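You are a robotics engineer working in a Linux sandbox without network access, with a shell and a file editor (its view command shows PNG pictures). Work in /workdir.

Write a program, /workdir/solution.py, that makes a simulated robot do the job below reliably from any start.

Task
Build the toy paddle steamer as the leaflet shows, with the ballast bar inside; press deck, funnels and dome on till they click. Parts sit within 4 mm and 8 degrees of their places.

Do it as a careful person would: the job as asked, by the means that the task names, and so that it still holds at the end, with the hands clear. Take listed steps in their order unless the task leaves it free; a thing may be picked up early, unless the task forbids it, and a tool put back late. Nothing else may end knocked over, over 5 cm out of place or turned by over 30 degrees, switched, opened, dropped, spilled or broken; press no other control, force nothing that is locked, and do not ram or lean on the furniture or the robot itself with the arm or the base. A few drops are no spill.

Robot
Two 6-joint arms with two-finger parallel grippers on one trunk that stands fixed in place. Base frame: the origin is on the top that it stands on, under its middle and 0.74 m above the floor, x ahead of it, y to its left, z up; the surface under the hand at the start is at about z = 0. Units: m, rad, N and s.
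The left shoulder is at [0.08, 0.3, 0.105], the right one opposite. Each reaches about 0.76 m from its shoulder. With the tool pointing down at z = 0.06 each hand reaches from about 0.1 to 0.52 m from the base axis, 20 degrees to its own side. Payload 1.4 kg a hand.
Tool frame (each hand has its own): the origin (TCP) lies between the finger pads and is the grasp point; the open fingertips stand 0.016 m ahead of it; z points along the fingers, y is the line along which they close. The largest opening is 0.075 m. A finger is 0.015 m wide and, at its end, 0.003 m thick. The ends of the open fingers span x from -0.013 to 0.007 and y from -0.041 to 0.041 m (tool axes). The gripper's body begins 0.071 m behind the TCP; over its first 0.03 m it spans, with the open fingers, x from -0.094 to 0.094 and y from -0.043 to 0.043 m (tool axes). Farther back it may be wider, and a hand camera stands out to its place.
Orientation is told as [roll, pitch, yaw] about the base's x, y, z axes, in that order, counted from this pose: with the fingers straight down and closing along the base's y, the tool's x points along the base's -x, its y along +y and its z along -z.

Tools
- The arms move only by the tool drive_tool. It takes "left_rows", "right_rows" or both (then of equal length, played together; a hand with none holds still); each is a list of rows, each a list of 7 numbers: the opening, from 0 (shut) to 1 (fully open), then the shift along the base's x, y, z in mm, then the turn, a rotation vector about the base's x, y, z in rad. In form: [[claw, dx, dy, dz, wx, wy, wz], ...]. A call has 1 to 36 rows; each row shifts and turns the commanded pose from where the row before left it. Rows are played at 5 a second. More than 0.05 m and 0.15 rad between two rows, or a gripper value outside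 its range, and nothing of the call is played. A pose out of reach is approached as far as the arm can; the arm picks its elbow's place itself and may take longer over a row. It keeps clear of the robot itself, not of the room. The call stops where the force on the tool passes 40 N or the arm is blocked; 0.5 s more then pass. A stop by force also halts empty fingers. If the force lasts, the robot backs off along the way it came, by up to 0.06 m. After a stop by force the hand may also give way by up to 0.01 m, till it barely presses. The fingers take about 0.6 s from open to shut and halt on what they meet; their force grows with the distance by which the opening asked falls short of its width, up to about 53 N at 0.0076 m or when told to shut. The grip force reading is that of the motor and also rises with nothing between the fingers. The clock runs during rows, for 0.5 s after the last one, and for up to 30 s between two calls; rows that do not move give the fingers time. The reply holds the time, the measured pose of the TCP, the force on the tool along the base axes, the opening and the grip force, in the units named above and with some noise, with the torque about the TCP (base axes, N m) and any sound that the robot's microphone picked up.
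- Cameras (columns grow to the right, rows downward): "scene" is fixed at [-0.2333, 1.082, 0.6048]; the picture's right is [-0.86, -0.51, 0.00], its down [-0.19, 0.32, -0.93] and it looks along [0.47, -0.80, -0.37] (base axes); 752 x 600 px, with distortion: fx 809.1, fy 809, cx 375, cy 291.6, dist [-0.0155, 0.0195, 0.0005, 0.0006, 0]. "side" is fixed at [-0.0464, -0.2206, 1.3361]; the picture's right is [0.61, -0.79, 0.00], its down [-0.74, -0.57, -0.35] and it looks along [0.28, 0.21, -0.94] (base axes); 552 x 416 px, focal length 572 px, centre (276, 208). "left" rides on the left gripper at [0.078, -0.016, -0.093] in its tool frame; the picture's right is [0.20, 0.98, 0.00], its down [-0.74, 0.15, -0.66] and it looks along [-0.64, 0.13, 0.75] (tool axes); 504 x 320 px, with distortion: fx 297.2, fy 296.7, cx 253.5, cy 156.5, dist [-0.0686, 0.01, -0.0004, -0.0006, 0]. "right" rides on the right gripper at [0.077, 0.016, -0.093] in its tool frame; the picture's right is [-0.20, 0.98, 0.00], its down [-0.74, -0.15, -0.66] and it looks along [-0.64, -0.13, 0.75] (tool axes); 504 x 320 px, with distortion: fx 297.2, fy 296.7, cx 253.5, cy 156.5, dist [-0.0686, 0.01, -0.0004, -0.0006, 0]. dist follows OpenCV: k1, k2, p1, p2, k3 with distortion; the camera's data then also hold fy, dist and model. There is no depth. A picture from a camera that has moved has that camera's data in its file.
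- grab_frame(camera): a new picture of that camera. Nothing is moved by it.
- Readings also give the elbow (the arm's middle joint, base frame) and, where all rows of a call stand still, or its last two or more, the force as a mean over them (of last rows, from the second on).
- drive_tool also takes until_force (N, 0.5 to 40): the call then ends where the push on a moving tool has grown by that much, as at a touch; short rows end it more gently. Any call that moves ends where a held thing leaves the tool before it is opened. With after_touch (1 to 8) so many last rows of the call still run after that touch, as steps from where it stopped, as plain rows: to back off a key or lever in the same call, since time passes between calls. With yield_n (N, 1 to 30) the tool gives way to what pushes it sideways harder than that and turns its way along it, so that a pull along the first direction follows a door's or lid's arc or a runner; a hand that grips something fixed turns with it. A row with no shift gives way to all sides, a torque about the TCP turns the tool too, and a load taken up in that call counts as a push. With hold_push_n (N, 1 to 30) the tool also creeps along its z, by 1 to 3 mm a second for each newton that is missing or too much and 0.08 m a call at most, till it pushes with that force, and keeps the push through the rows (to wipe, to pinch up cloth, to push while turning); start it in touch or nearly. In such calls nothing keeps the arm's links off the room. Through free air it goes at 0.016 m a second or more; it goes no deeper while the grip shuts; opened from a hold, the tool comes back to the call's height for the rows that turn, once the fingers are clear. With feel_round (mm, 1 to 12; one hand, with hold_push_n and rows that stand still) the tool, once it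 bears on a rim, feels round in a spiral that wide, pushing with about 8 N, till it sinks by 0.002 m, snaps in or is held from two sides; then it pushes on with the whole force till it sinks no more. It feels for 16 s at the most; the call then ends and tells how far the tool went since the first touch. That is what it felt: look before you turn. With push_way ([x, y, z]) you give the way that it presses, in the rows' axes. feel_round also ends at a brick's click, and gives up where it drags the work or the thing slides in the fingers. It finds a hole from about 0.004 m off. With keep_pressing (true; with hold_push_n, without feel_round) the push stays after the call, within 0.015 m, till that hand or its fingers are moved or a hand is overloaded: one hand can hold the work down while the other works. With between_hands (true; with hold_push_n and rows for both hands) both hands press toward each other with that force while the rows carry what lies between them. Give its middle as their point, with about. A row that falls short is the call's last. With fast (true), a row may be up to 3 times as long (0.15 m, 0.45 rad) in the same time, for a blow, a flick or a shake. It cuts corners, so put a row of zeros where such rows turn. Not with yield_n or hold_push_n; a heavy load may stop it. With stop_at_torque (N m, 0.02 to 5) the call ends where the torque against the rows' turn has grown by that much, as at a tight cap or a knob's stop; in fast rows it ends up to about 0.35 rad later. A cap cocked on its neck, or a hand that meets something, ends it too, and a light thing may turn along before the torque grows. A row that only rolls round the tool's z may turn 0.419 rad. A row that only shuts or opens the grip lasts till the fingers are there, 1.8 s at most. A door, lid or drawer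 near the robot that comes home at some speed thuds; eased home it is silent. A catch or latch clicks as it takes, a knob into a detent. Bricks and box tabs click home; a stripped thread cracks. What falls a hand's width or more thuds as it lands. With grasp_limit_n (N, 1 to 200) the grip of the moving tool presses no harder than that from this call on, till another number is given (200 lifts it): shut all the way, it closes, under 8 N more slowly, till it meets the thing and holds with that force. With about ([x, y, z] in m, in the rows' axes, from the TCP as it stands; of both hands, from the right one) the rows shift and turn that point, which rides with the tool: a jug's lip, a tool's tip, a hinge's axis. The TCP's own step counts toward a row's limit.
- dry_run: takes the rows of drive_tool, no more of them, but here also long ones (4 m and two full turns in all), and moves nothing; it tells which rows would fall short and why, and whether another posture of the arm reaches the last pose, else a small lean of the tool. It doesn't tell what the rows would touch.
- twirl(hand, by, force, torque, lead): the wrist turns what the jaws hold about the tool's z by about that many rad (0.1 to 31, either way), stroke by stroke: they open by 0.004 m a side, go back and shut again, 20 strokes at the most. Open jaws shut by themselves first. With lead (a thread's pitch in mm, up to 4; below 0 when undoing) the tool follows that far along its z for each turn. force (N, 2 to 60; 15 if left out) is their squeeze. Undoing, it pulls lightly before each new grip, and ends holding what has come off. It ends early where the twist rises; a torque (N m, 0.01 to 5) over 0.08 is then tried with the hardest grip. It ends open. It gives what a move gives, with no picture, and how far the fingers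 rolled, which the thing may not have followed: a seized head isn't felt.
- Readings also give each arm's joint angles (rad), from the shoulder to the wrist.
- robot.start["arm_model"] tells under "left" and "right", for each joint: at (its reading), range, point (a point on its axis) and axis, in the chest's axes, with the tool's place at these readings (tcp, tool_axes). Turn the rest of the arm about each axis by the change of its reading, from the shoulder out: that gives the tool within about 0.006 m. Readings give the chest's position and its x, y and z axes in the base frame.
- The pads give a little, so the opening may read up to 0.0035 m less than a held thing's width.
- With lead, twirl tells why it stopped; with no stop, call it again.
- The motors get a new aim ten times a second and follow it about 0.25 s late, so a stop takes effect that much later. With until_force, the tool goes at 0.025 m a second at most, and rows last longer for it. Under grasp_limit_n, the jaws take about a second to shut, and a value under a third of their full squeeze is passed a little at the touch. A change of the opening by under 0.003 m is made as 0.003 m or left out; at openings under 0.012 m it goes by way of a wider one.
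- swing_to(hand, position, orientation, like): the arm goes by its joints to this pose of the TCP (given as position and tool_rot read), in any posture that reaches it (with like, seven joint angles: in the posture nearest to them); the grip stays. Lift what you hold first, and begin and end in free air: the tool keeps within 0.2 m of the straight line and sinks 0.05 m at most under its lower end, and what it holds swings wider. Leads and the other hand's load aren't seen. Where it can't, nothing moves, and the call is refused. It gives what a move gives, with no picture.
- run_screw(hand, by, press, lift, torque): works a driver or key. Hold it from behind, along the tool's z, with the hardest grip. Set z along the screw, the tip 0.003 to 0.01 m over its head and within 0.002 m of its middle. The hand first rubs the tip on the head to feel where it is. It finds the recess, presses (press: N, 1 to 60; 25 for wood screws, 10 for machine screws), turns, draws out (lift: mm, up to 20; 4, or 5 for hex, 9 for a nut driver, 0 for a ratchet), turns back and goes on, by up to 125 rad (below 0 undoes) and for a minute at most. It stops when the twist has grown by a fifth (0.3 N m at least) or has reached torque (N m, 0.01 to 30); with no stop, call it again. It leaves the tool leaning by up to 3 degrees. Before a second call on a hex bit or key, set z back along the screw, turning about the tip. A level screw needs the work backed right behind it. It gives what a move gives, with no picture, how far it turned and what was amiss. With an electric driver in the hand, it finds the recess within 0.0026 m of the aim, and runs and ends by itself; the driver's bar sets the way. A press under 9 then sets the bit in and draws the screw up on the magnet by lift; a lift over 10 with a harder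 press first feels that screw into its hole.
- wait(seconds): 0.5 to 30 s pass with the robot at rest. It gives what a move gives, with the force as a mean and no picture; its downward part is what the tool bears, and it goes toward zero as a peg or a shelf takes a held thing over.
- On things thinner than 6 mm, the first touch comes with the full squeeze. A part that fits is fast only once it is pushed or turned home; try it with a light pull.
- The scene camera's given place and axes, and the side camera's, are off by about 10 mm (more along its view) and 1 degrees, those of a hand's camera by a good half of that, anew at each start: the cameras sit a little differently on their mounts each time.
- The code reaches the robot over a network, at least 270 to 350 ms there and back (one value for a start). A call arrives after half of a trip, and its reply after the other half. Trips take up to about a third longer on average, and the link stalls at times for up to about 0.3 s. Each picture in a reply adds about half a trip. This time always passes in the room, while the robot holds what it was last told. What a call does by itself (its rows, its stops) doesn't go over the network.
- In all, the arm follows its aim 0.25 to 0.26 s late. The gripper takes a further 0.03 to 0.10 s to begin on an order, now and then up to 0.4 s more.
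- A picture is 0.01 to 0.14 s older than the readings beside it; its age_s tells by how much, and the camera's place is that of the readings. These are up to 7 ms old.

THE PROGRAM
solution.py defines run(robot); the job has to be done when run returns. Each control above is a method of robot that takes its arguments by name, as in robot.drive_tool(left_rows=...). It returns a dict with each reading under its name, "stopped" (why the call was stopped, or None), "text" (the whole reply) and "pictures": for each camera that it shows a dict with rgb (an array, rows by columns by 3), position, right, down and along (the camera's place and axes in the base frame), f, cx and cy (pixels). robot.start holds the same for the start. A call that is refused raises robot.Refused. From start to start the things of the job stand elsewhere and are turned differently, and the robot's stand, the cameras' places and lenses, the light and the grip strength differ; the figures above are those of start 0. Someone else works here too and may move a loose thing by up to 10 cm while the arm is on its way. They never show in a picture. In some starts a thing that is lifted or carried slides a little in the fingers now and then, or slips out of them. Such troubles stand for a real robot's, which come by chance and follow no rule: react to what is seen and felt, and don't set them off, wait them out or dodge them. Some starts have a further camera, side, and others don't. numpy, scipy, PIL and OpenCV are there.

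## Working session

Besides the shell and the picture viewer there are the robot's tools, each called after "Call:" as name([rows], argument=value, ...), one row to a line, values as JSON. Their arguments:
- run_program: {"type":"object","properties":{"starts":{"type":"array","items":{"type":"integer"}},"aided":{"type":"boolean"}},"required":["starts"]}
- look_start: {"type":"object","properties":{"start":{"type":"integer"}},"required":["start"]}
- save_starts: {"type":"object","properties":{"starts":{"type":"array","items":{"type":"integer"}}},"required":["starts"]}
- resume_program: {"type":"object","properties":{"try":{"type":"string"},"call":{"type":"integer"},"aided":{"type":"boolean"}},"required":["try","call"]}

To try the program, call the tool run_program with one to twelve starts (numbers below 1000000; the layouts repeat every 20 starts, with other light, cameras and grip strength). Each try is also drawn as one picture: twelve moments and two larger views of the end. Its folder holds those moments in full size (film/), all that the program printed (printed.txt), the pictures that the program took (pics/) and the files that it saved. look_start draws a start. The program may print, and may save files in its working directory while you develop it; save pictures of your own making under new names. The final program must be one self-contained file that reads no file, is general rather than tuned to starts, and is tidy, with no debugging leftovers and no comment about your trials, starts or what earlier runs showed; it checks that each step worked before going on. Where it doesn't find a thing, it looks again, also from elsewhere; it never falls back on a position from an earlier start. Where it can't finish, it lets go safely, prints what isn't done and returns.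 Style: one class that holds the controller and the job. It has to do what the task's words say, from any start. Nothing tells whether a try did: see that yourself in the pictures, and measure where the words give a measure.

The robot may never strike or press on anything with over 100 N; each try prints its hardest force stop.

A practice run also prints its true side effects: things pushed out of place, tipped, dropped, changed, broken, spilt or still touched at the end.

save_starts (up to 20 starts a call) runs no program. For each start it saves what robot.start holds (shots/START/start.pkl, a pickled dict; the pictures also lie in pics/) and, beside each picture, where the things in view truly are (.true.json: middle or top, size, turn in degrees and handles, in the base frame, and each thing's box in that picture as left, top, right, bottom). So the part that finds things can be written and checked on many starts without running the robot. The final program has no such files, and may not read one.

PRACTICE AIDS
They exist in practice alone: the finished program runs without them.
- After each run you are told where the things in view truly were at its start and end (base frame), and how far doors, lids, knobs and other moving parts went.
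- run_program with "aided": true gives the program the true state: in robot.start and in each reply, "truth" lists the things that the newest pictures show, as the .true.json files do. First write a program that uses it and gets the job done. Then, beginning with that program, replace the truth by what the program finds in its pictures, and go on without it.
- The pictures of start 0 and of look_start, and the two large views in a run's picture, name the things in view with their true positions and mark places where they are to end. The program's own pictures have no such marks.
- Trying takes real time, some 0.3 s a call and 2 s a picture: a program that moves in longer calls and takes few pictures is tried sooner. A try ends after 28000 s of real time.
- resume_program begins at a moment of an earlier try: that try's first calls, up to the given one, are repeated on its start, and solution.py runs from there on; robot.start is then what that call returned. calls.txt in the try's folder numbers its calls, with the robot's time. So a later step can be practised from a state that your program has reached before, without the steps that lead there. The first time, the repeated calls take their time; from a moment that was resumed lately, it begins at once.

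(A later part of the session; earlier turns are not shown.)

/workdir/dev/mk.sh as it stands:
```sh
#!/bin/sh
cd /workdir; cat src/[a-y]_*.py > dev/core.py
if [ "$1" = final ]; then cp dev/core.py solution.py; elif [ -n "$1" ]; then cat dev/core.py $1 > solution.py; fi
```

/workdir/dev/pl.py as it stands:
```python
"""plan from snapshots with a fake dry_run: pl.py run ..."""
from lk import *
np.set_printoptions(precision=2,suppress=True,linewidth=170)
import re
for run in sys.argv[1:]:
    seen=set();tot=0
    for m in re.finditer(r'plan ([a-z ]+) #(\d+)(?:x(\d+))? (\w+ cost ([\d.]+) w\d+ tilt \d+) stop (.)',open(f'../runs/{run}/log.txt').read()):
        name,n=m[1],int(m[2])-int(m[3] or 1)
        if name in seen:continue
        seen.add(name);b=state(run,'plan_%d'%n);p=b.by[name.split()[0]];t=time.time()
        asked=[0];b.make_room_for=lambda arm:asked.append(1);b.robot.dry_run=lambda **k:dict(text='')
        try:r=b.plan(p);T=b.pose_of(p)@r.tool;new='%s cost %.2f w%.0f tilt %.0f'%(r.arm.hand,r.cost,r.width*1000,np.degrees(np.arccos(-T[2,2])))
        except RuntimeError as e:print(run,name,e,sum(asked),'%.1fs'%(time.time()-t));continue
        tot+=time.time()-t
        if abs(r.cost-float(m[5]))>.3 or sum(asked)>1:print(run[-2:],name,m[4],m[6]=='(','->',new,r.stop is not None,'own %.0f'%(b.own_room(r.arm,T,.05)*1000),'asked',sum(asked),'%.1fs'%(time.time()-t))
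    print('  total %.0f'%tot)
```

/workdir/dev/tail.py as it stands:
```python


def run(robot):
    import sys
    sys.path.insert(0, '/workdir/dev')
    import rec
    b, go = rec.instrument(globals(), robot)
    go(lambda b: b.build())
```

```bash
cd /workdir/dev; export OMP_NUM_THREADS=1; (python pl.py 023_start61 023_start63 023_start65 023_start66 023_start71 023_start72 > /tmp/a.txt &  python pl.py 023_start73 023_start74 023_start75 023_start77 023_start78 023_start79 > /tmp/b.txt; wait); cat /tmp/a.txt /tmp/b.txt
```

```text
61 lifebuoy right cost 7.09 w33 tilt 3 True -> right cost 9.20 w33 tilt 22 True own 15 asked 1 1.3s
61 front funnel left cost 4.44 w22 tilt 33 False -> right cost 4.88 w22 tilt 30 False own 179 asked 1 2.6s
  total 13
63 wheelhouse right cost 5.27 w32 tilt 41 True -> right cost 6.64 w32 tilt 21 True own -2 asked 1 0.4s
  total 15
65 front funnel right cost 4.66 w22 tilt 10 False -> right cost 3.46 w22 tilt 10 False own 136 asked 1 1.2s
  total 10
66 cabin left cost 6.79 w46 tilt 31 True -> left cost 9.65 w48 tilt 19 True own 5 asked 1 2.8s
  total 9
71 lifebuoy right cost 6.68 w33 tilt 15 False -> right cost 1.75 w33 tilt 7 False own 22 asked 1 1.4s
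71 cabin right cost 0.74 w46 tilt 10 False -> right cost 0.43 w46 tilt 10 False own 92 asked 1 0.4s
71 rear funnel right cost 5.14 w22 tilt 10 False -> right cost 3.98 w22 tilt 18 False own 168 asked 1 1.3s
  total 11
72 ballast bar left cost 1.10 w20 tilt 0 False -> left cost 0.71 w20 tilt 0 False own 47 asked 1 0.5s
72 front funnel right cost 4.64 w22 tilt 30 False -> right cost 3.97 w22 tilt 30 False own 20 asked 1 1.1s
72 dome right cost 1.23 w38 tilt 22 False -> right cost 2.07 w38 tilt 22 False own 5 asked 1 0.8s
  total 13
73 front funnel left cost 5.99 w22 tilt 10 False -> left cost 4.93 w22 tilt 10 False own 159 asked 1 2.4s
73 wheelhouse right cost 6.21 w32 tilt 17 True -> right cost 5.61 w32 tilt 27 True own 12 asked 1 0.4s
  total 12
74 ballast bar left cost 8.53 w60 tilt 30 True -> left cost 5.41 w60 tilt 10 True own 25 asked 1 3.5s
74 rear funnel right cost 2.83 w22 tilt 40 False -> right cost 2.26 w22 tilt 40 False own 122 asked 1 1.4s
  total 13
75 ballast bar left cost 6.36 w60 tilt 22 True -> left cost 5.37 w20 tilt 1 True own 15 asked 1 2.0s
75 barrel right cost 1.30 w20 tilt 30 False -> right cost 0.21 w20 tilt 10 False own 18 asked 1 1.3s
  total 14
77 lifebuoy right cost 2.11 w33 tilt 10 False -> right cost 1.70 w33 tilt 10 False own 22 asked 1 1.6s
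  total 13
78 wheelhouse right cost 1.73 w32 tilt 0 False -> right cost 1.23 w32 tilt 20 False own 29 asked 1 0.2s
  total 14
  total 13
```

```bash
cd /workdir; sh dev/mk.sh dev/tail.py; cp -r src dev/src_024; df -h /workdir | tail -1
```

```text
/dev/vda        252G  8.1G   74G  10% /
```

Call:
run_program(starts=[80,82,83,84,86,87,88,89,90,94,96,81], aided=true)

```text
start 80: the program ran to its end; ended at 1416 s after 689 calls; force stops 0; side effects: none; picture: runs/024_start80/film.png
truly, at the start (base frame, m): ballast bar middle [0.252, 0.201, 0.017], turned -133.0 degrees; paddle wheel middle [0.27, 0.279, 0.036], turned -90.0 degrees; toy cabin middle [0.376, 0.301, 0.023], turned -105.0 degrees; cabin roof middle [0.465, -0.12, 0.03], turned -90.0 degrees; toy wheelhouse middle [0.195, -0.141, 0.024], turned 127.0 degrees; toy lifebuoy middle [0.218, -0.215, 0.014], turned -42.0 degrees; toy barrel middle [0.424, -0.235, 0.022], turned 51.0 degrees; toy mast middle [0.275, -0.11, 0.049], turned -90.0 degrees; toy deck middle [0.465, 0.315, 0.04], turned -90.0 degrees; toy funnel middle [0.456, 0.179, 0.02], turned 143.0 degrees; toy funnel middle [0.433, 0.114, 0.02], turned 11.0 degrees; wheelhouse dome middle [0.513, -0.241, 0.018], turned 46.0 degrees; grey work board middle [0.365, 0.08, 0.02], turned -90.0 degrees; toy hull middle [0.345, 0.081, 0.037], turned -90.0 degrees; paddle steamer leaflet middle [0.615, 0.093, 0.133], turned -90.0 degrees; yellow t-shirt middle [0.324, 0.614, 0.032], its own corners (two of the hem, then the upper outer ends) [[0.235, 0.606, 0.002], [0.309, 0.619, 0.001], [0.368, 0.516, 0.001], [0.265, 0.69, 0.001]], the middle of its top edge [0.411, 0.591, 0.002], 22% lying open
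truly, at the end (base frame, m): ballast bar middle [0.342, 0.089, 0.023], turned -90.0 degrees; paddle wheel middle [0.339, 0.214, 0.043], turned 91.0 degrees; toy cabin middle [0.342, 0.085, 0.063], turned -89.0 degrees; cabin roof middle [0.342, 0.085, 0.088], turned -90.0 degrees; toy wheelhouse middle [0.342, 0.049, 0.105], turned 90.0 degrees; toy lifebuoy middle [0.342, 0.159, 0.054], turned -89.0 degrees; toy barrel middle [0.342, 0.016, 0.062], turned -7.0 degrees; toy mast middle [0.342, -0.028, 0.087], turned 62.0 degrees; toy deck middle [0.342, 0.09, 0.068], turned -90.0 degrees; toy funnel middle [0.342, 0.124, 0.108], turned -135.0 degrees; toy funnel middle [0.342, 0.084, 0.108], turned -149.0 degrees; wheelhouse dome middle [0.342, 0.049, 0.125], turned 168.0 degrees; yellow t-shirt middle [0.324, 0.614, 0.032], its own corners (two of the hem, then the upper outer ends) [[0.235, 0.606, 0.002], [0.309, 0.619, 0.001], [0.368, 0.516, 0.001], [0.265, 0.69, 0.001]], the middle of its top edge [0.411, 0.591, 0.002], 22% lying open; toy hull middle [0.342, 0.084, 0.037], turned -90.0 degrees; grey work board middle [0.365, 0.08, 0.02], turned -90.0 degrees
The steamer is built.
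calls 689 real 2293 cpu 122 sim 1415.6 MB 338

start 82: the program ran to its end; ended at 1461 s after 693 calls; force stops 0; side effects: none; picture: runs/024_start82/film.png
truly, at the start (base frame, m): ballast bar middle [0.179, 0.142, 0.017], turned -93.0 degrees; paddle wheel middle [0.22, 0.229, 0.036], turned -90.0 degrees; toy cabin middle [0.295, 0.363, 0.023], turned 83.0 degrees; cabin roof middle [0.415, -0.17, 0.03], turned -90.0 degrees; toy wheelhouse middle [0.181, -0.259, 0.028], turned -105.0 degrees; toy lifebuoy middle [0.339, -0.333, 0.013], turned -91.0 degrees; toy barrel middle [0.45, -0.307, 0.022], turned -155.0 degrees; toy mast middle [0.225, -0.16, 0.049], turned -90.0 degrees; toy deck middle [0.395, 0.239, 0.04], turned 96.0 degrees; toy funnel middle [0.409, -0.031, 0.02], turned 7.0 degrees; toy funnel middle [0.282, -0.144, 0.02], turned -175.0 degrees; wheelhouse dome middle [0.256, -0.277, 0.018], turned 149.0 degrees; grey work board middle [0.315, 0.03, 0.02], turned -90.0 degrees; paddle steamer leaflet middle [0.565, 0.03, 0.133], turned -90.0 degrees; yellow t-shirt middle [0.274, 0.564, 0.032], its own corners (two of the hem, then the upper outer ends) [[0.185, 0.556, 0.002], [0.259, 0.569, 0.001], [0.318, 0.466, 0.001], [0.215, 0.64, 0.001]], the middle of its top edge [0.361, 0.541, 0.002], 22% lying open; toy hull middle [0.295, 0.031, 0.037], turned -90.0 degrees
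truly, at the end (base frame, m): ballast bar middle [0.295, 0.04, 0.023], turned -90.0 degrees; paddle wheel middle [0.293, 0.165, 0.043], turned -89.0 degrees; toy cabin middle [0.295, 0.036, 0.063], turned -90.0 degrees; cabin roof middle [0.295, 0.036, 0.088], turned -90.0 degrees; toy wheelhouse middle [0.295, 0.0, 0.105], turned -180.0 degrees; toy lifebuoy middle [0.295, 0.109, 0.054], turned 59.0 degrees; toy barrel middle [0.295, -0.033, 0.062], turned 70.0 degrees; toy mast middle [0.296, -0.077, 0.087], turned -89.0 degrees; toy deck middle [0.295, 0.041, 0.068], turned -90.0 degrees; toy funnel middle [0.295, 0.075, 0.108], turned -170.0 degrees; toy funnel middle [0.295, 0.035, 0.108], turned -171.0 degrees; wheelhouse dome middle [0.295, 0.0, 0.125], turned 134.0 degrees; yellow t-shirt middle [0.274, 0.564, 0.032], its own corners (two of the hem, then the upper outer ends) [[0.185, 0.556, 0.002], [0.259, 0.569, 0.001], [0.318, 0.466, 0.001], [0.215, 0.64, 0.001]], the middle of its top edge [0.361, 0.541, 0.002], 22% lying open
The steamer is built.
calls 693 real 2508 cpu 116 sim 1460.6 MB 338

start 83: the program ran to its end; ended at 1906 s after 902 calls; force stops 0; side effects: none; picture: runs/024_start83/film.png
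truly, at the start (base frame, m): ballast bar middle [0.312, 0.344, 0.016], turned 25.0 degrees; paddle wheel middle [0.22, 0.179, 0.036], turned -90.0 degrees; toy cabin middle [0.315, 0.25, 0.023], turned -90.0 degrees; cabin roof middle [0.415, -0.22, 0.03], turned -90.0 degrees; toy wheelhouse middle [0.166, -0.291, 0.028], turned 31.0 degrees; toy lifebuoy middle [0.249, -0.385, 0.012], turned 143.0 degrees; toy barrel middle [0.162, -0.409, 0.01], turned 173.0 degrees; toy mast middle [0.225, -0.21, 0.049], turned -90.0 degrees; toy deck middle [0.415, 0.215, 0.04], turned -90.0 degrees; toy funnel middle [0.359, 0.009, 0.02], turned 88.0 degrees; toy funnel middle [0.403, 0.022, 0.02], turned -28.0 degrees; wheelhouse dome middle [0.471, -0.33, 0.016], turned 110.0 degrees; yellow t-shirt middle [0.274, 0.514, 0.032], its own corners (two of the hem, then the upper outer ends) [[0.185, 0.506, 0.002], [0.259, 0.519, 0.001], [0.318, 0.416, 0.001], [0.215, 0.59, 0.001]], the middle of its top edge [0.361, 0.491, 0.002], 22% lying open; toy hull middle [0.295, -0.019, 0.037], turned -90.0 degrees; grey work board middle [0.315, -0.02, 0.02], turned -90.0 degrees; paddle steamer leaflet middle [0.565, -0.02, 0.133], turned -90.0 degrees
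truly, at the end (base frame, m): ballast bar middle [0.294, -0.01, 0.023], turned -90.0 degrees; paddle wheel middle [0.293, 0.114, 0.043], turned -89.0 degrees; toy cabin middle [0.294, -0.015, 0.063], turned -89.0 degrees; cabin roof middle [0.295, -0.015, 0.088], turned -89.0 degrees; toy wheelhouse middle [0.296, -0.051, 0.105], turned 91.0 degrees; toy lifebuoy middle [0.294, 0.058, 0.054], turned -86.0 degrees; toy barrel middle [0.295, -0.085, 0.062], turned -68.0 degrees; toy mast middle [0.296, -0.129, 0.087], turned -64.0 degrees; toy deck middle [0.295, -0.01, 0.068], turned -89.0 degrees; toy funnel middle [0.294, 0.024, 0.108], turned -58.0 degrees; toy funnel middle [0.295, -0.016, 0.108], turned -44.0 degrees; wheelhouse dome middle [0.296, -0.051, 0.125], turned 172.0 degrees; yellow t-shirt middle [0.274, 0.514, 0.032], its own corners (two of the hem, then the upper outer ends) [[0.185, 0.506, 0.002], [0.259, 0.519, 0.001], [0.318, 0.416, 0.001], [0.215, 0.59, 0.001]], the middle of its top edge [0.361, 0.491, 0.002], 22% lying open
Mishap: no hand can get at the ballast bar
Mishap: the left arm stopped: stopped in row 5 (left hand): the held thing left the tool; the commanded pose is now the measured one
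Mishap: the front funnel has shifted in the fingers
The steamer is built.
calls 902 real 3048 cpu 173 sim 1905.3 MB 342

start 84: the program ran to its end; ended at 1584 s after 734 calls; force stops 0; side effects: none; picture: runs/024_start84/film.png
truly, at the start (base frame, m): ballast bar middle [0.206, 0.197, 0.017], turned -105.0 degrees; paddle wheel middle [0.22, 0.279, 0.036], turned -90.0 degrees; toy cabin middle [0.275, 0.382, 0.023], turned 85.0 degrees; cabin roof middle [0.415, -0.12, 0.03], turned -90.0 degrees; toy wheelhouse middle [0.197, -0.247, 0.028], turned 178.0 degrees; toy lifebuoy middle [0.258, -0.295, 0.01], turned -159.0 degrees; toy barrel middle [0.151, -0.232, 0.013], turned 31.0 degrees; toy mast middle [0.225, -0.11, 0.049], turned -90.0 degrees; toy deck middle [0.415, 0.315, 0.04], turned -90.0 degrees; toy funnel middle [0.371, -0.208, 0.02], turned -144.0 degrees; toy funnel middle [0.387, -0.03, 0.02], turned -161.0 degrees; wheelhouse dome middle [0.474, -0.262, 0.015], turned 51.0 degrees; paddle steamer leaflet middle [0.569, 0.191, 0.133], turned -91.0 degrees; grey work board middle [0.315, 0.08, 0.02], turned -90.0 degrees; toy hull middle [0.295, 0.081, 0.037], turned -90.0 degrees; yellow t-shirt middle [0.274, 0.614, 0.032], its own corners (two of the hem, then the upper outer ends) [[0.185, 0.606, 0.002], [0.259, 0.619, 0.001], [0.318, 0.516, 0.001], [0.215, 0.69, 0.001]], the middle of its top edge [0.361, 0.591, 0.002], 22% lying open
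truly, at the end (base frame, m): ballast bar middle [0.297, 0.091, 0.023], turned -90.0 degrees; paddle wheel middle [0.297, 0.215, 0.043], turned 90.0 degrees; toy cabin middle [0.297, 0.087, 0.063], turned -90.0 degrees; cabin roof middle [0.297, 0.087, 0.088], turned -91.0 degrees; toy wheelhouse middle [0.297, 0.052, 0.105], turned 179.0 degrees; toy lifebuoy middle [0.297, 0.161, 0.054], turned -34.0 degrees; toy barrel middle [0.297, 0.018, 0.062], turned -14.0 degrees; toy mast middle [0.297, -0.026, 0.087], turned 62.0 degrees; toy deck middle [0.297, 0.092, 0.068], turned -90.0 degrees; toy funnel middle [0.297, 0.086, 0.108], turned -152.0 degrees; toy funnel middle [0.297, 0.126, 0.108], turned 152.0 degrees; wheelhouse dome middle [0.297, 0.052, 0.125], turned 124.0 degrees; yellow t-shirt middle [0.274, 0.614, 0.032], its own corners (two of the hem, then the upper outer ends) [[0.185, 0.606, 0.002], [0.259, 0.619, 0.001], [0.318, 0.516, 0.001], [0.215, 0.69, 0.001]], the middle of its top edge [0.361, 0.591, 0.002], 22% lying open; paddle steamer leaflet middle [0.569, 0.191, 0.133], turned -91.0 degrees; grey work board middle [0.315, 0.08, 0.02], turned -90.0 degrees; toy hull middle [0.297, 0.086, 0.037], turned -90.0 degrees
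Mishap: the rear funnel has shifted in the fingers
Mishap: the rear funnel cannot be put down the way it is held
The steamer is built.
calls 734 real 2488 cpu 119 sim 1583.4 MB 343

start 86: the program ran to its end; ended at 1733 s after 769 calls; force stops 0; side effects: none; picture: runs/024_start86/film.png
truly, at the start (base frame, m): ballast bar middle [0.423, 0.18, 0.017], turned 98.0 degrees; paddle wheel middle [0.22, 0.179, 0.036], turned -90.0 degrees; toy cabin middle [0.148, 0.295, 0.02], turned 99.0 degrees; cabin roof middle [0.415, -0.22, 0.03], turned -90.0 degrees; toy wheelhouse middle [0.434, -0.403, 0.023], turned -104.0 degrees; toy lifebuoy middle [0.179, -0.354, 0.014], turned -147.0 degrees; toy barrel middle [0.176, 0.066, 0.022], turned -75.0 degrees; toy mast middle [0.225, -0.21, 0.049], turned -90.0 degrees; toy deck middle [0.332, 0.279, 0.04], turned 112.0 degrees; toy funnel middle [0.369, 0.073, 0.02], turned 53.0 degrees; toy funnel middle [0.364, -0.104, 0.02], turned -97.0 degrees; wheelhouse dome middle [0.322, -0.376, 0.018], turned 167.0 degrees; yellow t-shirt middle [0.274, 0.514, 0.032], its own corners (two of the hem, then the upper outer ends) [[0.185, 0.506, 0.002], [0.259, 0.519, 0.001], [0.318, 0.416, 0.001], [0.215, 0.59, 0.001]], the middle of its top edge [0.361, 0.491, 0.002], 22% lying open; toy hull middle [0.295, -0.019, 0.037], turned -90.0 degrees; grey work board middle [0.315, -0.02, 0.02], turned -90.0 degrees; paddle steamer leaflet middle [0.565, -0.02, 0.133], turned -90.0 degrees
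truly, at the end (base frame, m): ballast bar middle [0.293, -0.007, 0.023], turned 90.0 degrees; paddle wheel middle [0.292, 0.115, 0.043], turned 90.0 degrees; toy cabin middle [0.292, -0.013, 0.063], turned -90.0 degrees; cabin roof middle [0.293, -0.013, 0.088], turned -90.0 degrees; toy wheelhouse middle [0.293, -0.048, 0.105], turned 90.0 degrees; toy lifebuoy middle [0.293, 0.062, 0.054], turned -30.0 degrees; toy barrel middle [0.292, -0.082, 0.062], turned 76.0 degrees; toy mast middle [0.292, -0.126, 0.087], turned -87.0 degrees; toy deck middle [0.293, -0.008, 0.068], turned -90.0 degrees; toy funnel middle [0.293, -0.014, 0.108], turned -175.0 degrees; toy funnel middle [0.293, 0.026, 0.108], turned -75.0 degrees; wheelhouse dome middle [0.293, -0.048, 0.125], turned 169.0 degrees; yellow t-shirt middle [0.274, 0.513, 0.031], its own corners (two of the hem, then the upper outer ends) [[0.185, 0.506, 0.002], [0.259, 0.519, 0.001], [0.318, 0.416, 0.001], [0.215, 0.59, 0.001]], the middle of its top edge [0.361, 0.491, 0.002], 22% lying open
Mishap: the deck has shifted in the fingers
Mishap: the deck cannot be put down the way it is held
Mishap: the rear funnel has shifted in the fingers
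The steamer is built.
calls 769 real 3011 cpu 159 sim 1733.1 MB 341

start 87: the program ran to its end; ended at 1771 s after 890 calls; force stops 0; side effects: none; picture: runs/024_start87/film.png
truly, at the start (base frame, m): ballast bar middle [0.195, 0.387, 0.01], turned 99.0 degrees; paddle wheel middle [0.27, 0.229, 0.036], turned -90.0 degrees; toy cabin middle [0.474, 0.26, 0.023], turned 99.0 degrees; cabin roof middle [0.465, -0.17, 0.03], turned -90.0 degrees; toy wheelhouse middle [0.195, -0.179, 0.023], turned -169.0 degrees; toy lifebuoy middle [0.379, -0.338, 0.011], turned -13.0 degrees; toy barrel middle [0.292, -0.299, 0.022], turned 124.0 degrees; toy mast middle [0.275, -0.16, 0.049], turned -90.0 degrees; toy deck middle [0.201, 0.096, 0.038], turned -46.0 degrees; toy funnel middle [0.464, -0.02, 0.02], turned 169.0 degrees; toy funnel middle [0.334, -0.264, 0.02], turned -63.0 degrees; wheelhouse dome middle [0.503, -0.298, 0.018], turned 5.0 degrees; grey work board middle [0.365, 0.03, 0.02], turned -90.0 degrees; yellow t-shirt middle [0.324, 0.564, 0.032], its own corners (two of the hem, then the upper outer ends) [[0.235, 0.556, 0.002], [0.309, 0.569, 0.001], [0.368, 0.466, 0.001], [0.265, 0.64, 0.001]], the middle of its top edge [0.411, 0.541, 0.002], 22% lying open; toy hull middle [0.345, 0.031, 0.037], turned -90.0 degrees; paddle steamer leaflet middle [0.624, -0.035, 0.133], turned -90.0 degrees
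truly, at the end (base frame, m): paddle wheel middle [0.346, 0.164, 0.043], turned 90.0 degrees; toy cabin middle [0.345, 0.034, 0.063], turned -91.0 degrees; cabin roof middle [0.346, 0.035, 0.088], turned -91.0 degrees; toy wheelhouse middle [0.345, -0.001, 0.105], turned 179.0 degrees; toy lifebuoy middle [0.346, 0.108, 0.054], turned 178.0 degrees; toy barrel middle [0.344, -0.035, 0.062], turned -102.0 degrees; toy mast middle [0.344, -0.078, 0.087], turned 89.0 degrees; toy deck middle [0.345, 0.04, 0.068], turned -91.0 degrees; toy funnel middle [0.346, 0.074, 0.108], turned 180.0 degrees; toy funnel middle [0.345, 0.034, 0.108], turned 151.0 degrees; wheelhouse dome middle [0.345, -0.001, 0.125], turned 20.0 degrees; yellow t-shirt middle [0.324, 0.564, 0.032], its own corners (two of the hem, then the upper outer ends) [[0.235, 0.556, 0.002], [0.309, 0.569, 0.001], [0.368, 0.466, 0.001], [0.265, 0.64, 0.001]], the middle of its top edge [0.411, 0.541, 0.002], 22% lying open
The steamer is built.
calls 890 real 3478 cpu 133 sim 1771.0 MB 341

start 88: the program ran to its end; ended at 1544 s after 719 calls; force stops 0; side effects: none; picture: runs/024_start88/film.png
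truly, at the start (base frame, m): ballast bar middle [0.216, 0.323, 0.017], turned -69.0 degrees; paddle wheel middle [0.22, 0.179, 0.036], turned -90.0 degrees; toy cabin middle [0.324, 0.224, 0.023], turned 107.0 degrees; cabin roof middle [0.415, -0.22, 0.03], turned -90.0 degrees; toy wheelhouse middle [0.349, -0.361, 0.028], turned 158.0 degrees; toy lifebuoy middle [0.212, -0.375, 0.014], turned 59.0 degrees; toy barrel middle [0.258, -0.262, 0.022], turned -54.0 degrees; toy mast middle [0.225, -0.21, 0.049], turned -90.0 degrees; toy deck middle [0.434, 0.312, 0.04], turned -98.0 degrees; toy funnel middle [0.425, -0.034, 0.02], turned -172.0 degrees; toy funnel middle [0.416, -0.116, 0.02], turned -23.0 degrees; wheelhouse dome middle [0.426, -0.386, 0.016], turned -156.0 degrees; yellow t-shirt middle [0.274, 0.514, 0.032], its own corners (two of the hem, then the upper outer ends) [[0.185, 0.506, 0.002], [0.259, 0.519, 0.001], [0.318, 0.416, 0.001], [0.215, 0.59, 0.001]], the middle of its top edge [0.361, 0.491, 0.002], 22% lying open; toy hull middle [0.295, -0.019, 0.037], turned -90.0 degrees; paddle steamer leaflet middle [0.57, -0.039, 0.133], turned -90.0 degrees; grey work board middle [0.315, -0.02, 0.02], turned -90.0 degrees
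truly, at the end (base frame, m): ballast bar middle [0.29, -0.012, 0.023], turned -90.0 degrees; paddle wheel middle [0.288, 0.112, 0.043], turned -89.0 degrees; toy cabin middle [0.29, -0.017, 0.063], turned -89.0 degrees; cabin roof middle [0.291, -0.017, 0.088], turned -89.0 degrees; toy wheelhouse middle [0.292, -0.052, 0.105], turned -179.0 degrees; toy lifebuoy middle [0.29, 0.057, 0.054], turned -29.0 degrees; toy barrel middle [0.291, -0.086, 0.062], turned -54.0 degrees; toy mast middle [0.292, -0.131, 0.087], turned 149.0 degrees; toy deck middle [0.291, -0.012, 0.068], turned -89.0 degrees; toy funnel middle [0.29, 0.022, 0.108], turned 60.0 degrees; toy funnel middle [0.291, -0.018, 0.108], turned -35.0 degrees; wheelhouse dome middle [0.292, -0.052, 0.125], turned 42.0 degrees; yellow t-shirt middle [0.274, 0.514, 0.032], its own corners (two of the hem, then the upper outer ends) [[0.185, 0.506, 0.002], [0.259, 0.519, 0.001], [0.318, 0.416, 0.001], [0.215, 0.59, 0.001]], the middle of its top edge [0.361, 0.491, 0.002], 22% lying open
The steamer is built.
calls 719 real 2596 cpu 121 sim 1543.6 MB 336

start 89: the program ran to its end; ended at 1297 s after 626 calls; force stops 0; side effects: none; picture: runs/024_start89/film.png
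truly, at the start (base frame, m): ballast bar middle [0.232, 0.13, 0.017], turned 19.0 degrees; paddle wheel middle [0.27, 0.229, 0.036], turned -90.0 degrees; toy cabin middle [0.311, 0.341, 0.023], turned 51.0 degrees; cabin roof middle [0.465, -0.17, 0.03], turned -90.0 degrees; toy wheelhouse middle [0.533, -0.33, 0.024], turned 38.0 degrees; toy lifebuoy middle [0.207, -0.339, 0.01], turned 18.0 degrees; toy barrel middle [0.232, -0.226, 0.022], turned -141.0 degrees; toy mast middle [0.275, -0.16, 0.049], turned -90.0 degrees; toy deck middle [0.438, 0.258, 0.04], turned 81.0 degrees; toy funnel middle [0.555, -0.227, 0.011], turned 103.0 degrees; toy funnel middle [0.454, -0.018, 0.02], turned -133.0 degrees; wheelhouse dome middle [0.285, -0.281, 0.018], turned -32.0 degrees; grey work board middle [0.365, 0.03, 0.02], turned -90.0 degrees; yellow t-shirt middle [0.324, 0.564, 0.032], its own corners (two of the hem, then the upper outer ends) [[0.235, 0.556, 0.002], [0.309, 0.569, 0.001], [0.368, 0.466, 0.001], [0.265, 0.64, 0.001]], the middle of its top edge [0.411, 0.541, 0.002], 22% lying open; toy hull middle [0.345, 0.031, 0.037], turned -90.0 degrees; paddle steamer leaflet middle [0.615, 0.03, 0.133], turned -90.0 degrees
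truly, at the end (base frame, m): ballast bar middle [0.345, 0.038, 0.023], turned 89.0 degrees; paddle wheel middle [0.345, 0.163, 0.043], turned -90.0 degrees; toy cabin middle [0.345, 0.033, 0.063], turned -90.0 degrees; cabin roof middle [0.345, 0.034, 0.088], turned -89.0 degrees; toy wheelhouse middle [0.346, -0.002, 0.105], turned 91.0 degrees; toy lifebuoy middle [0.346, 0.107, 0.054], turned 140.0 degrees; toy barrel middle [0.345, -0.035, 0.062], turned -156.0 degrees; toy mast middle [0.344, -0.08, 0.087], turned -31.0 degrees; toy deck middle [0.345, 0.039, 0.068], turned -90.0 degrees; toy funnel middle [0.345, 0.033, 0.108], turned -77.0 degrees; toy funnel middle [0.345, 0.073, 0.108], turned 167.0 degrees; wheelhouse dome middle [0.346, -0.002, 0.125], turned -16.0 degrees; yellow t-shirt middle [0.324, 0.564, 0.032], its own corners (two of the hem, then the upper outer ends) [[0.235, 0.556, 0.002], [0.309, 0.569, 0.001], [0.368, 0.466, 0.001], [0.265, 0.64, 0.001]], the middle of its top edge [0.411, 0.541, 0.002], 22% lying open
The steamer is built.
calls 626 real 2132 cpu 111 sim 1297.2 MB 336

start 90: the program ran to its end; ended at 1634 s after 821 calls; force stops 0; side effects: none; picture: runs/024_start90/film.png
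truly, at the start (base frame, m): ballast bar middle [0.236, 0.444, 0.017], turned -80.0 degrees; paddle wheel middle [0.27, 0.329, 0.036], turned -90.0 degrees; toy cabin middle [0.339, 0.444, 0.023], turned 89.0 degrees; cabin roof middle [0.465, -0.07, 0.03], turned -90.0 degrees; toy wheelhouse middle [0.32, -0.177, 0.028], turned -138.0 degrees; toy lifebuoy middle [0.211, -0.241, 0.01], turned -94.0 degrees; toy barrel middle [0.204, -0.172, 0.013], turned -84.0 degrees; toy mast middle [0.275, -0.06, 0.049], turned -90.0 degrees; toy deck middle [0.48, 0.434, 0.04], turned -166.0 degrees; toy funnel middle [0.323, -0.067, 0.02], turned 135.0 degrees; toy funnel middle [0.479, 0.021, 0.02], turned 148.0 degrees; wheelhouse dome middle [0.461, -0.241, 0.015], turned 70.0 degrees; grey work board middle [0.365, 0.13, 0.02], turned -90.0 degrees; toy hull middle [0.345, 0.131, 0.037], turned -90.0 degrees; paddle steamer leaflet middle [0.619, 0.109, 0.133], turned -91.0 degrees; yellow t-shirt middle [0.324, 0.664, 0.032], its own corners (two of the hem, then the upper outer ends) [[0.235, 0.656, 0.002], [0.309, 0.669, 0.001], [0.368, 0.566, 0.001], [0.265, 0.74, 0.001]], the middle of its top edge [0.411, 0.641, 0.002], 22% lying open
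truly, at the end (base frame, m): ballast bar middle [0.343, 0.144, 0.023], turned 89.0 degrees; paddle wheel middle [0.343, 0.268, 0.043], turned -90.0 degrees; toy cabin middle [0.344, 0.14, 0.063], turned -90.0 degrees; cabin roof middle [0.344, 0.139, 0.088], turned -90.0 degrees; toy wheelhouse middle [0.344, 0.104, 0.105], turned -90.0 degrees; toy lifebuoy middle [0.344, 0.213, 0.054], turned -156.0 degrees; toy barrel middle [0.344, 0.071, 0.062], turned -85.0 degrees; toy mast middle [0.343, 0.027, 0.087], turned 135.0 degrees; toy deck middle [0.343, 0.145, 0.068], turned -90.0 degrees; toy funnel middle [0.344, 0.179, 0.108], turned -134.0 degrees; toy funnel middle [0.343, 0.139, 0.108], turned -165.0 degrees; wheelhouse dome middle [0.344, 0.104, 0.125], turned -123.0 degrees; yellow t-shirt middle [0.324, 0.664, 0.032], its own corners (two of the hem, then the upper outer ends) [[0.235, 0.656, 0.002], [0.309, 0.669, 0.001], [0.368, 0.566, 0.001], [0.265, 0.74, 0.001]], the middle of its top edge [0.411, 0.641, 0.002], 22% lying open; toy hull middle [0.343, 0.139, 0.037], turned -90.0 degrees; grey work board middle [0.365, 0.13, 0.02], turned -90.0 degrees
The steamer is built.
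calls 821 real 2808 cpu 131 sim 1633.7 MB 342

start 94: the program ran to its end; ended at 1455 s after 710 calls; force stops 0; side effects: none; picture: runs/024_start94/film.png
truly, at the start (base frame, m): ballast bar middle [0.208, 0.307, 0.015], turned 71.0 degrees; paddle wheel middle [0.27, 0.229, 0.036], turned -90.0 degrees; toy cabin middle [0.364, 0.347, 0.023], turned 1.0 degrees; cabin roof middle [0.465, -0.17, 0.03], turned -90.0 degrees; toy wheelhouse middle [0.349, -0.324, 0.028], turned -73.0 degrees; toy lifebuoy middle [0.212, -0.21, 0.013], turned 122.0 degrees; toy barrel middle [0.242, -0.278, 0.022], turned -147.0 degrees; toy mast middle [0.275, -0.16, 0.049], turned -90.0 degrees; toy deck middle [0.446, 0.206, 0.04], turned -100.0 degrees; toy funnel middle [0.498, -0.262, 0.02], turned 105.0 degrees; toy funnel middle [0.384, -0.161, 0.02], turned 75.0 degrees; wheelhouse dome middle [0.411, -0.272, 0.018], turned -166.0 degrees; grey work board middle [0.365, 0.03, 0.02], turned -90.0 degrees; paddle steamer leaflet middle [0.625, 0.103, 0.133], turned -90.0 degrees; yellow t-shirt middle [0.324, 0.564, 0.032], its own corners (two of the hem, then the upper outer ends) [[0.235, 0.556, 0.002], [0.309, 0.569, 0.001], [0.368, 0.466, 0.001], [0.265, 0.64, 0.001]], the middle of its top edge [0.411, 0.541, 0.002], 22% lying open; toy hull middle [0.345, 0.031, 0.037], turned -90.0 degrees
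truly, at the end (base frame, m): ballast bar middle [0.344, 0.038, 0.023], turned -91.0 degrees; paddle wheel middle [0.343, 0.163, 0.043], turned 90.0 degrees; toy cabin middle [0.344, 0.034, 0.063], turned -90.0 degrees; cabin roof middle [0.344, 0.034, 0.088], turned -90.0 degrees; toy wheelhouse middle [0.344, -0.002, 0.105], turned 90.0 degrees; toy lifebuoy middle [0.344, 0.107, 0.054], turned -37.0 degrees; toy barrel middle [0.344, -0.035, 0.062], turned -102.0 degrees; toy mast middle [0.344, -0.079, 0.087], turned 136.0 degrees; toy deck middle [0.344, 0.039, 0.068], turned -90.0 degrees; toy funnel middle [0.344, 0.033, 0.108], turned -45.0 degrees; toy funnel middle [0.344, 0.073, 0.108], turned -162.0 degrees; wheelhouse dome middle [0.344, -0.002, 0.125], turned 179.0 degrees; yellow t-shirt middle [0.324, 0.564, 0.032], its own corners (two of the hem, then the upper outer ends) [[0.235, 0.556, 0.002], [0.309, 0.569, 0.001], [0.368, 0.466, 0.001], [0.265, 0.64, 0.001]], the middle of its top edge [0.411, 0.541, 0.002], 22% lying open
Mishap: the rear funnel is not between the fingers
The steamer is built.
calls 710 real 2423 cpu 125 sim 1455.1 MB 342

start 96: the program ran to its end; ended at 1323 s after 627 calls; force stops 0; side effects: none; picture: runs/024_start96/film.png
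truly, at the start (base frame, m): ballast bar middle [0.304, 0.427, 0.017], turned 84.0 degrees; paddle wheel middle [0.27, 0.329, 0.036], turned -90.0 degrees; toy cabin middle [0.365, 0.4, 0.023], turned -90.0 degrees; cabin roof middle [0.465, -0.07, 0.03], turned -90.0 degrees; toy wheelhouse middle [0.2, -0.067, 0.024], turned -54.0 degrees; toy lifebuoy middle [0.212, -0.131, 0.013], turned -74.0 degrees; toy barrel middle [0.252, -0.187, 0.022], turned -88.0 degrees; toy mast middle [0.275, -0.06, 0.049], turned -90.0 degrees; toy deck middle [0.511, 0.413, 0.04], turned 6.0 degrees; toy funnel middle [0.385, -0.102, 0.02], turned 160.0 degrees; toy funnel middle [0.415, 0.033, 0.02], turned -49.0 degrees; wheelhouse dome middle [0.371, -0.189, 0.018], turned -35.0 degrees; grey work board middle [0.365, 0.13, 0.02], turned -90.0 degrees; toy hull middle [0.345, 0.131, 0.037], turned -90.0 degrees; paddle steamer leaflet middle [0.626, 0.127, 0.133], turned -90.0 degrees; yellow t-shirt middle [0.324, 0.664, 0.032], its own corners (two of the hem, then the upper outer ends) [[0.235, 0.656, 0.002], [0.309, 0.669, 0.001], [0.368, 0.566, 0.001], [0.265, 0.74, 0.001]], the middle of its top edge [0.411, 0.641, 0.002], 22% lying open
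truly, at the end (base frame, m): paddle wheel middle [0.34, 0.266, 0.043], turned -90.0 degrees; toy cabin middle [0.342, 0.136, 0.063], turned -90.0 degrees; cabin roof middle [0.341, 0.136, 0.088], turned -90.0 degrees; toy wheelhouse middle [0.342, 0.1, 0.105], turned 0.0 degrees; toy lifebuoy middle [0.341, 0.211, 0.054], turned 17.0 degrees; toy barrel middle [0.342, 0.068, 0.062], turned -58.0 degrees; toy mast middle [0.342, 0.023, 0.087], turned 135.0 degrees; toy deck middle [0.342, 0.142, 0.068], turned -90.0 degrees; toy funnel middle [0.342, 0.176, 0.108], turned 170.0 degrees; toy funnel middle [0.342, 0.136, 0.108], turned -90.0 degrees; wheelhouse dome middle [0.342, 0.1, 0.125], turned -126.0 degrees; yellow t-shirt middle [0.324, 0.664, 0.032], its own corners (two of the hem, then the upper outer ends) [[0.235, 0.656, 0.002], [0.309, 0.669, 0.001], [0.368, 0.566, 0.001], [0.265, 0.74, 0.001]], the middle of its top edge [0.411, 0.641, 0.002], 22% lying open; toy hull middle [0.342, 0.136, 0.037], turned -90.0 degrees; grey work board middle [0.365, 0.13, 0.02], turned -90.0 degrees
The steamer is built.
calls 627 real 2196 cpu 106 sim 1322.9 MB 334

start 81: the program ran to its end; ended at 1538 s after 735 calls; force stops 0; side effects: none; picture: runs/024_start81/film.png
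truly, at the start (base frame, m): ballast bar middle [0.411, 0.377, 0.017], turned 155.0 degrees; paddle wheel middle [0.22, 0.329, 0.036], turned -90.0 degrees; toy cabin middle [0.189, 0.443, 0.023], turned 118.0 degrees; cabin roof middle [0.415, -0.07, 0.03], turned -90.0 degrees; toy wheelhouse middle [0.284, -0.193, 0.028], turned 83.0 degrees; toy lifebuoy middle [0.152, -0.229, 0.01], turned 20.0 degrees; toy barrel middle [0.342, -0.203, 0.022], turned 156.0 degrees; toy mast middle [0.225, -0.06, 0.049], turned -90.0 degrees; toy deck middle [0.454, 0.451, 0.04], turned 175.0 degrees; toy funnel middle [0.397, 0.026, 0.02], turned 37.0 degrees; toy funnel middle [0.437, 0.145, 0.02], turned -95.0 degrees; wheelhouse dome middle [0.461, -0.237, 0.016], turned 97.0 degrees; grey work board middle [0.315, 0.13, 0.02], turned -90.0 degrees; toy hull middle [0.295, 0.131, 0.037], turned -90.0 degrees; paddle steamer leaflet middle [0.573, 0.107, 0.133], turned -90.0 degrees; brown work board middle [0.502, 0.01, -0.087], turned -90.0 degrees
truly, at the end (base frame, m): ballast bar middle [0.297, 0.139, 0.023], turned 88.0 degrees; paddle wheel middle [0.299, 0.264, 0.043], turned 89.0 degrees; toy cabin middle [0.297, 0.134, 0.063], turned -91.0 degrees; cabin roof middle [0.297, 0.134, 0.088], turned -91.0 degrees; toy wheelhouse middle [0.297, 0.098, 0.105], turned 90.0 degrees; toy lifebuoy middle [0.299, 0.208, 0.054], turned 124.0 degrees; toy barrel middle [0.296, 0.065, 0.062], turned 5.0 degrees; toy mast middle [0.295, 0.021, 0.087], turned 61.0 degrees; toy deck middle [0.297, 0.139, 0.068], turned -91.0 degrees; toy funnel middle [0.297, 0.133, 0.108], turned -150.0 degrees; toy funnel middle [0.298, 0.173, 0.108], turned -133.0 degrees; wheelhouse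 dome middle [0.297, 0.098, 0.125], turned -100.0 degrees; yellow t-shirt middle [0.274, 0.664, 0.032], its own corners (two of the hem, then the upper outer ends) [[0.185, 0.656, 0.002], [0.259, 0.669, 0.001], [0.318, 0.566, 0.001], [0.215, 0.74, 0.001]], the middle of its top edge [0.361, 0.641, 0.002], 22% lying open; grey work board middle [0.315, 0.13, 0.02], turned -90.0 degrees; toy hull middle [0.297, 0.133, 0.037], turned -91.0 degrees
The steamer is built.
calls 735 real 2542 cpu 123 sim 1537.4 MB 330
```

```bash
cd /workdir/dev; grep -n EXC ../runs/024*/log.txt | cut -c13-200; cat taps.py | head -30; python taps.py 024 2>&1 | tail -20
```

```text
start83/log.txt:44:   EXC plan ballast bar RuntimeError('no hand can get at the ballast bar')
start83/log.txt:69:    EXC drive left RuntimeError('the left arm stopped: stopped in row 5 (left hand): the held thing left the tool; the commanded pose is now the measured one')
start83/log.txt:581:  EXC enter right 0.0125 RuntimeError('the front funnel has shifted in the fingers')
start84/log.txt:373:  EXC enter left 0.0125 RuntimeError('the rear funnel has shifted in the fingers')
start84/log.txt:384:  EXC carry left deck RuntimeError('the rear funnel cannot be put down the way it is held')
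start86/log.txt:146:  EXC edge_in left RuntimeError('the deck has shifted in the fingers')
start86/log.txt:157:  EXC carry left hull RuntimeError('the deck cannot be put down the way it is held')
start86/log.txt:185:     EXC drive left RuntimeError('the left arm stopped: stopped in row 34 (left hand): the held thing left the tool; the commanded pose is now the measured one')
start86/log.txt:476:  EXC enter right 0.0125 RuntimeError('the rear funnel has shifted in the fingers')
start94/log.txt:366:  EXC pick_up rear funnel RuntimeError('the rear funnel is not between the fingers')
import re,sys,glob,collections
D=collections.defaultdict(list)
for f in sorted(sum([glob.glob(f'/workdir/runs/{r}_*/log.txt') for r in sys.argv[1:]],[])):
    part=tilt=None;cur=None;n=0
    for l in open(f):
        m=re.search(r'#(\d+)',l);n=int(m[1]) if m else n
        if l.startswith('> mount'):part=l.split('#')[0].split()[-1]
        m=re.search(r'plan .* tilt (\d+)',l)
        if m:tilt=int(m[1])
        if cur and not l.startswith('  '):D[cur[0]].append('%s:t%d/%dx/%d%s'%(f.split('start')[1].split('/')[0],cur[1],cur[3],n-cur[2],cur[4]));cur=None
        if l.startswith((' > enter',' > edge_in')):cur=[part,tilt,n,0,'']
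        if cur and 'EXC' in l:cur[4]='!'
        if cur and l.startswith('  sink'):cur[3]+=1
for k,v in D.items():print(k,' '.join(v))
bar 80:t0/0x/9 81:t0/0x/9 82:t0/0x/9 83:t21/0x/9 84:t0/0x/9 86:t10/0x/9 87:t4/0x/9 88:t1/0x/9 89:t2/0x/9 90:t0/0x/9 94:t1/0x/9 96:t0/0x/9
wheel 80:t0/1x/12 80:t0/2x/13 81:t0/1x/8 81:t0/2x/11 82:t0/1x/11 82:t0/2x/20 83:t0/1x/9 83:t0/2x/16 84:t0/1x/8 84:t0/2x/15 86:t10/1x/14 86:t10/2x/14 87:t0/1x/8 87:t0/2x/14 88:t0/1x/11 88:t0/2x/18 89:t0/1x/7 89:t0/2x/13 90:t0/1x/12 90:t0/2x/14 94:t0/1x/13 94:t0/2x/13 96:t0/1x/11 96:t0/2x/12
deck 80:t0/0x/9 81:t10/0x/9 82:t0/0x/9 83:t0/0x/9 84:t0/0x/9 86:t20/0x/1! 86:t9/0x/9 87:t13/0x/9 88:t0/0x/9 89:t0/0x/9 90:t1/0x/9 94:t0/0x/9 96:t10/0x/9
lifebuoy 80:t21/2x/17 81:t38/2x/22 82:t10/2x/18 83:t24/2x/16 84:t20/2x/18 86:t10/2x/17 87:t6/2x/19 88:t8/2x/21 89:t3/2x/24 90:t0/2x/19 94:t17/2x/18 96:t21/2x/14
barrel 80:t0/2x/21 81:t10/3x/24 82:t0/3x/24 83:t40/9x/110 84:t1/3x/23 86:t2/2x/17 87:t2/2x/15 88:t0/2x/13 89:t1/3x/24 90:t9/2x/16 94:t0/2x/22 96:t10/2x/18
cabin 80:t0/2x/20 81:t0/2x/19 82:t1/2x/21 83:t10/2x/30 84:t0/2x/18 86:t20/2x/24 87:t10/2x/24 88:t10/2x/19 89:t10/2x/26 90:t0/2x/28 94:t10/2x/18 96:t0/2x/20
roof 80:t19/2x/32 81:t21/2x/20 82:t11/2x/18 83:t11/2x/19 84:t20/2x/28 86:t10/2x/17 87:t10/2x/23 88:t10/2x/17 89:t11/2x/22 90:t20/2x/29 94:t10/2x/25 96:t20/2x/30
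funnel 80:t40/2x/12 80:t40/5x/54 81:t40/3x/31 81:t33/5x/89 82:t40/3x/35 82:t18/3x/22 83:t42/3x/32 83:t40/0x/1! 83:t40/2x/11 84:t25/1x/23! 84:t20/2x/18 84:t10/4x/52 86:t40/0x/1! 86:t40/2x/13 86:t40/2x/17 87:t30/6x/75 87:t30/14x/185 88:t40/6x/60 88:t40/3x/20 89:t18/2x/12 89:t42/3x/21 90:t40/3x/27 90:t18/4x/32 94:t42/4x/38 94:t40/3x/28 96:t18/2x/13 96:t40/2x/18
wheelhouse 80:t13/2x/19 81:t20/2x/27 82:t10/2x/22 83:t10/2x/23 84:t10/2x/20 86:t6/2x/14 87:t24/2x/21 88:t10/2x/13 89:t21/2x/23 90:t20/3x/59 94:t8/2x/12 96:t11/2x/20
dome 80:t21/2x/14 81:t7/2x/15 82:t10/2x/20 83:t13/2x/17 84:t6/2x/13 86:t8/2x/11 87:t10/2x/18 88:t4/2x/15 89:t20/2x/17 90:t2/3x/82 94:t10/2x/19 96:t30/2x/9
mast 80:t20/2x/17 81:t20/2x/28 82:t19/2x/19 83:t6/2x/13 84:t21/2x/30 86:t10/2x/14 87:t10/2x/21 88:t19/2x/20 89:t10/2x/38 90:t9/2x/47 94:t10/2x/20 96:t20/2x/29
```

```bash
cd /workdir/dev; grep -n -E "mount|examine|plan |EXC|inspect|recover" ../runs/024_start83/log.txt | head -42 | sed 's/  */ /g' | cut -c1-190
```

```text
38:> mount ballast bar #52 t=140
43: examine ballast bar #56x4 True [310.6 344.6 4.2] y27 t53 truth [312. 344. 16.] y25 t23 est-true [ -1.4 0.6 -11.8]
44: EXC plan ballast bar RuntimeError('no hand can get at the ballast bar')
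45:> recover #56 t=169
52:> mount ballast bar #69 t=217
57: examine ballast bar #73x4 True [312.9 343.9 15.9] y24 t18 truth [312. 344. 16.] y25 t23 est-true [ 0.9 -0.1 -0.1]
58: plan ballast bar #74 left cost 0.79 w20 tilt 18 stop None
69: EXC drive left RuntimeError('the left arm stopped: stopped in row 5 (left hand): the held thing left the tool; the commanded pose is now the measured one')
70:> recover #85 t=251
104:> mount ballast bar #123 t=349
109: examine ballast bar #127x4 True [303.1 393.3 12.2] y12 t21 truth [305. 393. 9.] y13 t172 est-true [-1.9 0.3 3.2]
110: plan ballast bar #128 left cost 0.93 w20 tilt 21 stop None
153: inspect ballast bar left #166x4 None off [-0.8 -0.3 -0.6] 23 [293.3 -11.1 22.4] y-89 t1 truth [293. -11. 23.] y-90 t180 est-true [ 0.3 -0.1 -0.6]
154:> mount paddle wheel #166 t=454
159: examine paddle wheel #170x4 True [220.6 179.1 35.2] y90 t90 truth [220. 179. 36.] y-90 t11 est-true [ 0.6 0.1 -0.8]
160: plan paddle wheel #171 left cost 0.92 w52 tilt 0 stop None [3s]
193: inspect paddle wheel left #211x3 None off [-0.4 0. 0.2] 6 [292.4 112.6 42.9] y-89 t90 truth [293. 113. 43.] y-89 t11 est-true [-0.6 -0.4 -0.1]
194:> mount deck #211 t=534
199: examine deck #215x4 True [415.7 214.5 39.7] y-90 t0 truth [415. 215. 40.] y-90 t0 est-true [ 0.7 -0.5 -0.3]
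200: plan deck #216 left cost 0.14 w8 tilt 0 stop None
247: inspect deck left #253x3 None off [-0.4 0.4 -0.8] 7 [293.8 -11.3 68. ] y-89 t0 truth [293. -11. 68.] y-90 t0 est-true [ 0.8 -0.3 -0. ]
248:> mount lifebuoy #253 t=621
253: examine lifebuoy #258x5 True [ 247.8 -385.4 10.5] y1 t146 truth [ 249. -385. 12.] y143 t28 est-true [-1.2 -0.4 -1.5]
254: plan lifebuoy #259 right cost 1.93 w33 tilt 24 stop None
279: inspect lifebuoy right #292x4 None off [ 0.2 -0.2 0.6] 22 [293.1 57.7 53.4] y-90 t1 truth [293. 58. 54.] y-86 t0 est-true [ 0.1 -0.3 -0.6]
280:> mount barrel #292 t=698
285: examine barrel #296x4 False unknown
301: examine barrel #323x4 True [ 120.4 -450.9 10.6] y-105 t90 truth [ 121. -450. 11.] y75 t90 est-true [-0.6 -0.9 -0.4]
304: plan barrel #326x3 right cost 6.97 w20 tilt 10 stop (array([ 296. , -293. , 19.5]), np.float64(0.0)) [4s]
321:> mount barrel #345 t=823
326: examine barrel #350x5 True [ 293. -305. 19.6] y0 t90 truth [ 292. -305. 20.] y-180 t90 est-true [ 1. -0. -0.4]
327: plan barrel #351 right cost 2.92 w20 tilt 40 stop None
415: inspect barrel right #478x4 None off [ 0.2 0.1 -0.9] 75 [297.9 -86.2 60.2] y-90 t5 truth [295. -86. 62.] y-68 t0 est-true [ 2.9 -0.2 -1.8]
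416:> mount cabin #478 t=1041
421: examine cabin #483x5 True [315.6 250.4 23. ] y-90 t0 truth [315. 250. 23.] y-90 t0 est-true [ 0.6 0.4 -0. ]
422: plan cabin #484 left cost 0.83 w46 tilt 10 stop None
455: inspect cabin left #531x4 None off [-0.2 -0.3 0.7] 12 [294.8 -15.8 62.9] y-89 t0 truth [294. -16. 63.] y-89 t0 est-true [ 0.8 0.2 -0.1]
456:> mount roof #531 t=1146
461: examine roof #536x5 True [ 416.5 -219.2 28.2] y-90 t1 truth [ 415. -220. 30.] y-90 t0 est-true [ 1.5 0.8 -1.8]
462: plan roof #537 right cost 0.47 w52 tilt 11 stop None
490: inspect roof right #576x3 None off [0.2 0.2 0.8] 8 [295.6 -16.2 87.4] y-89 t0 truth [295. -17. 88.] y-89 t0 est-true [ 0.6 0.8 -0.6]
491:> mount rear funnel #576 t=1234
```

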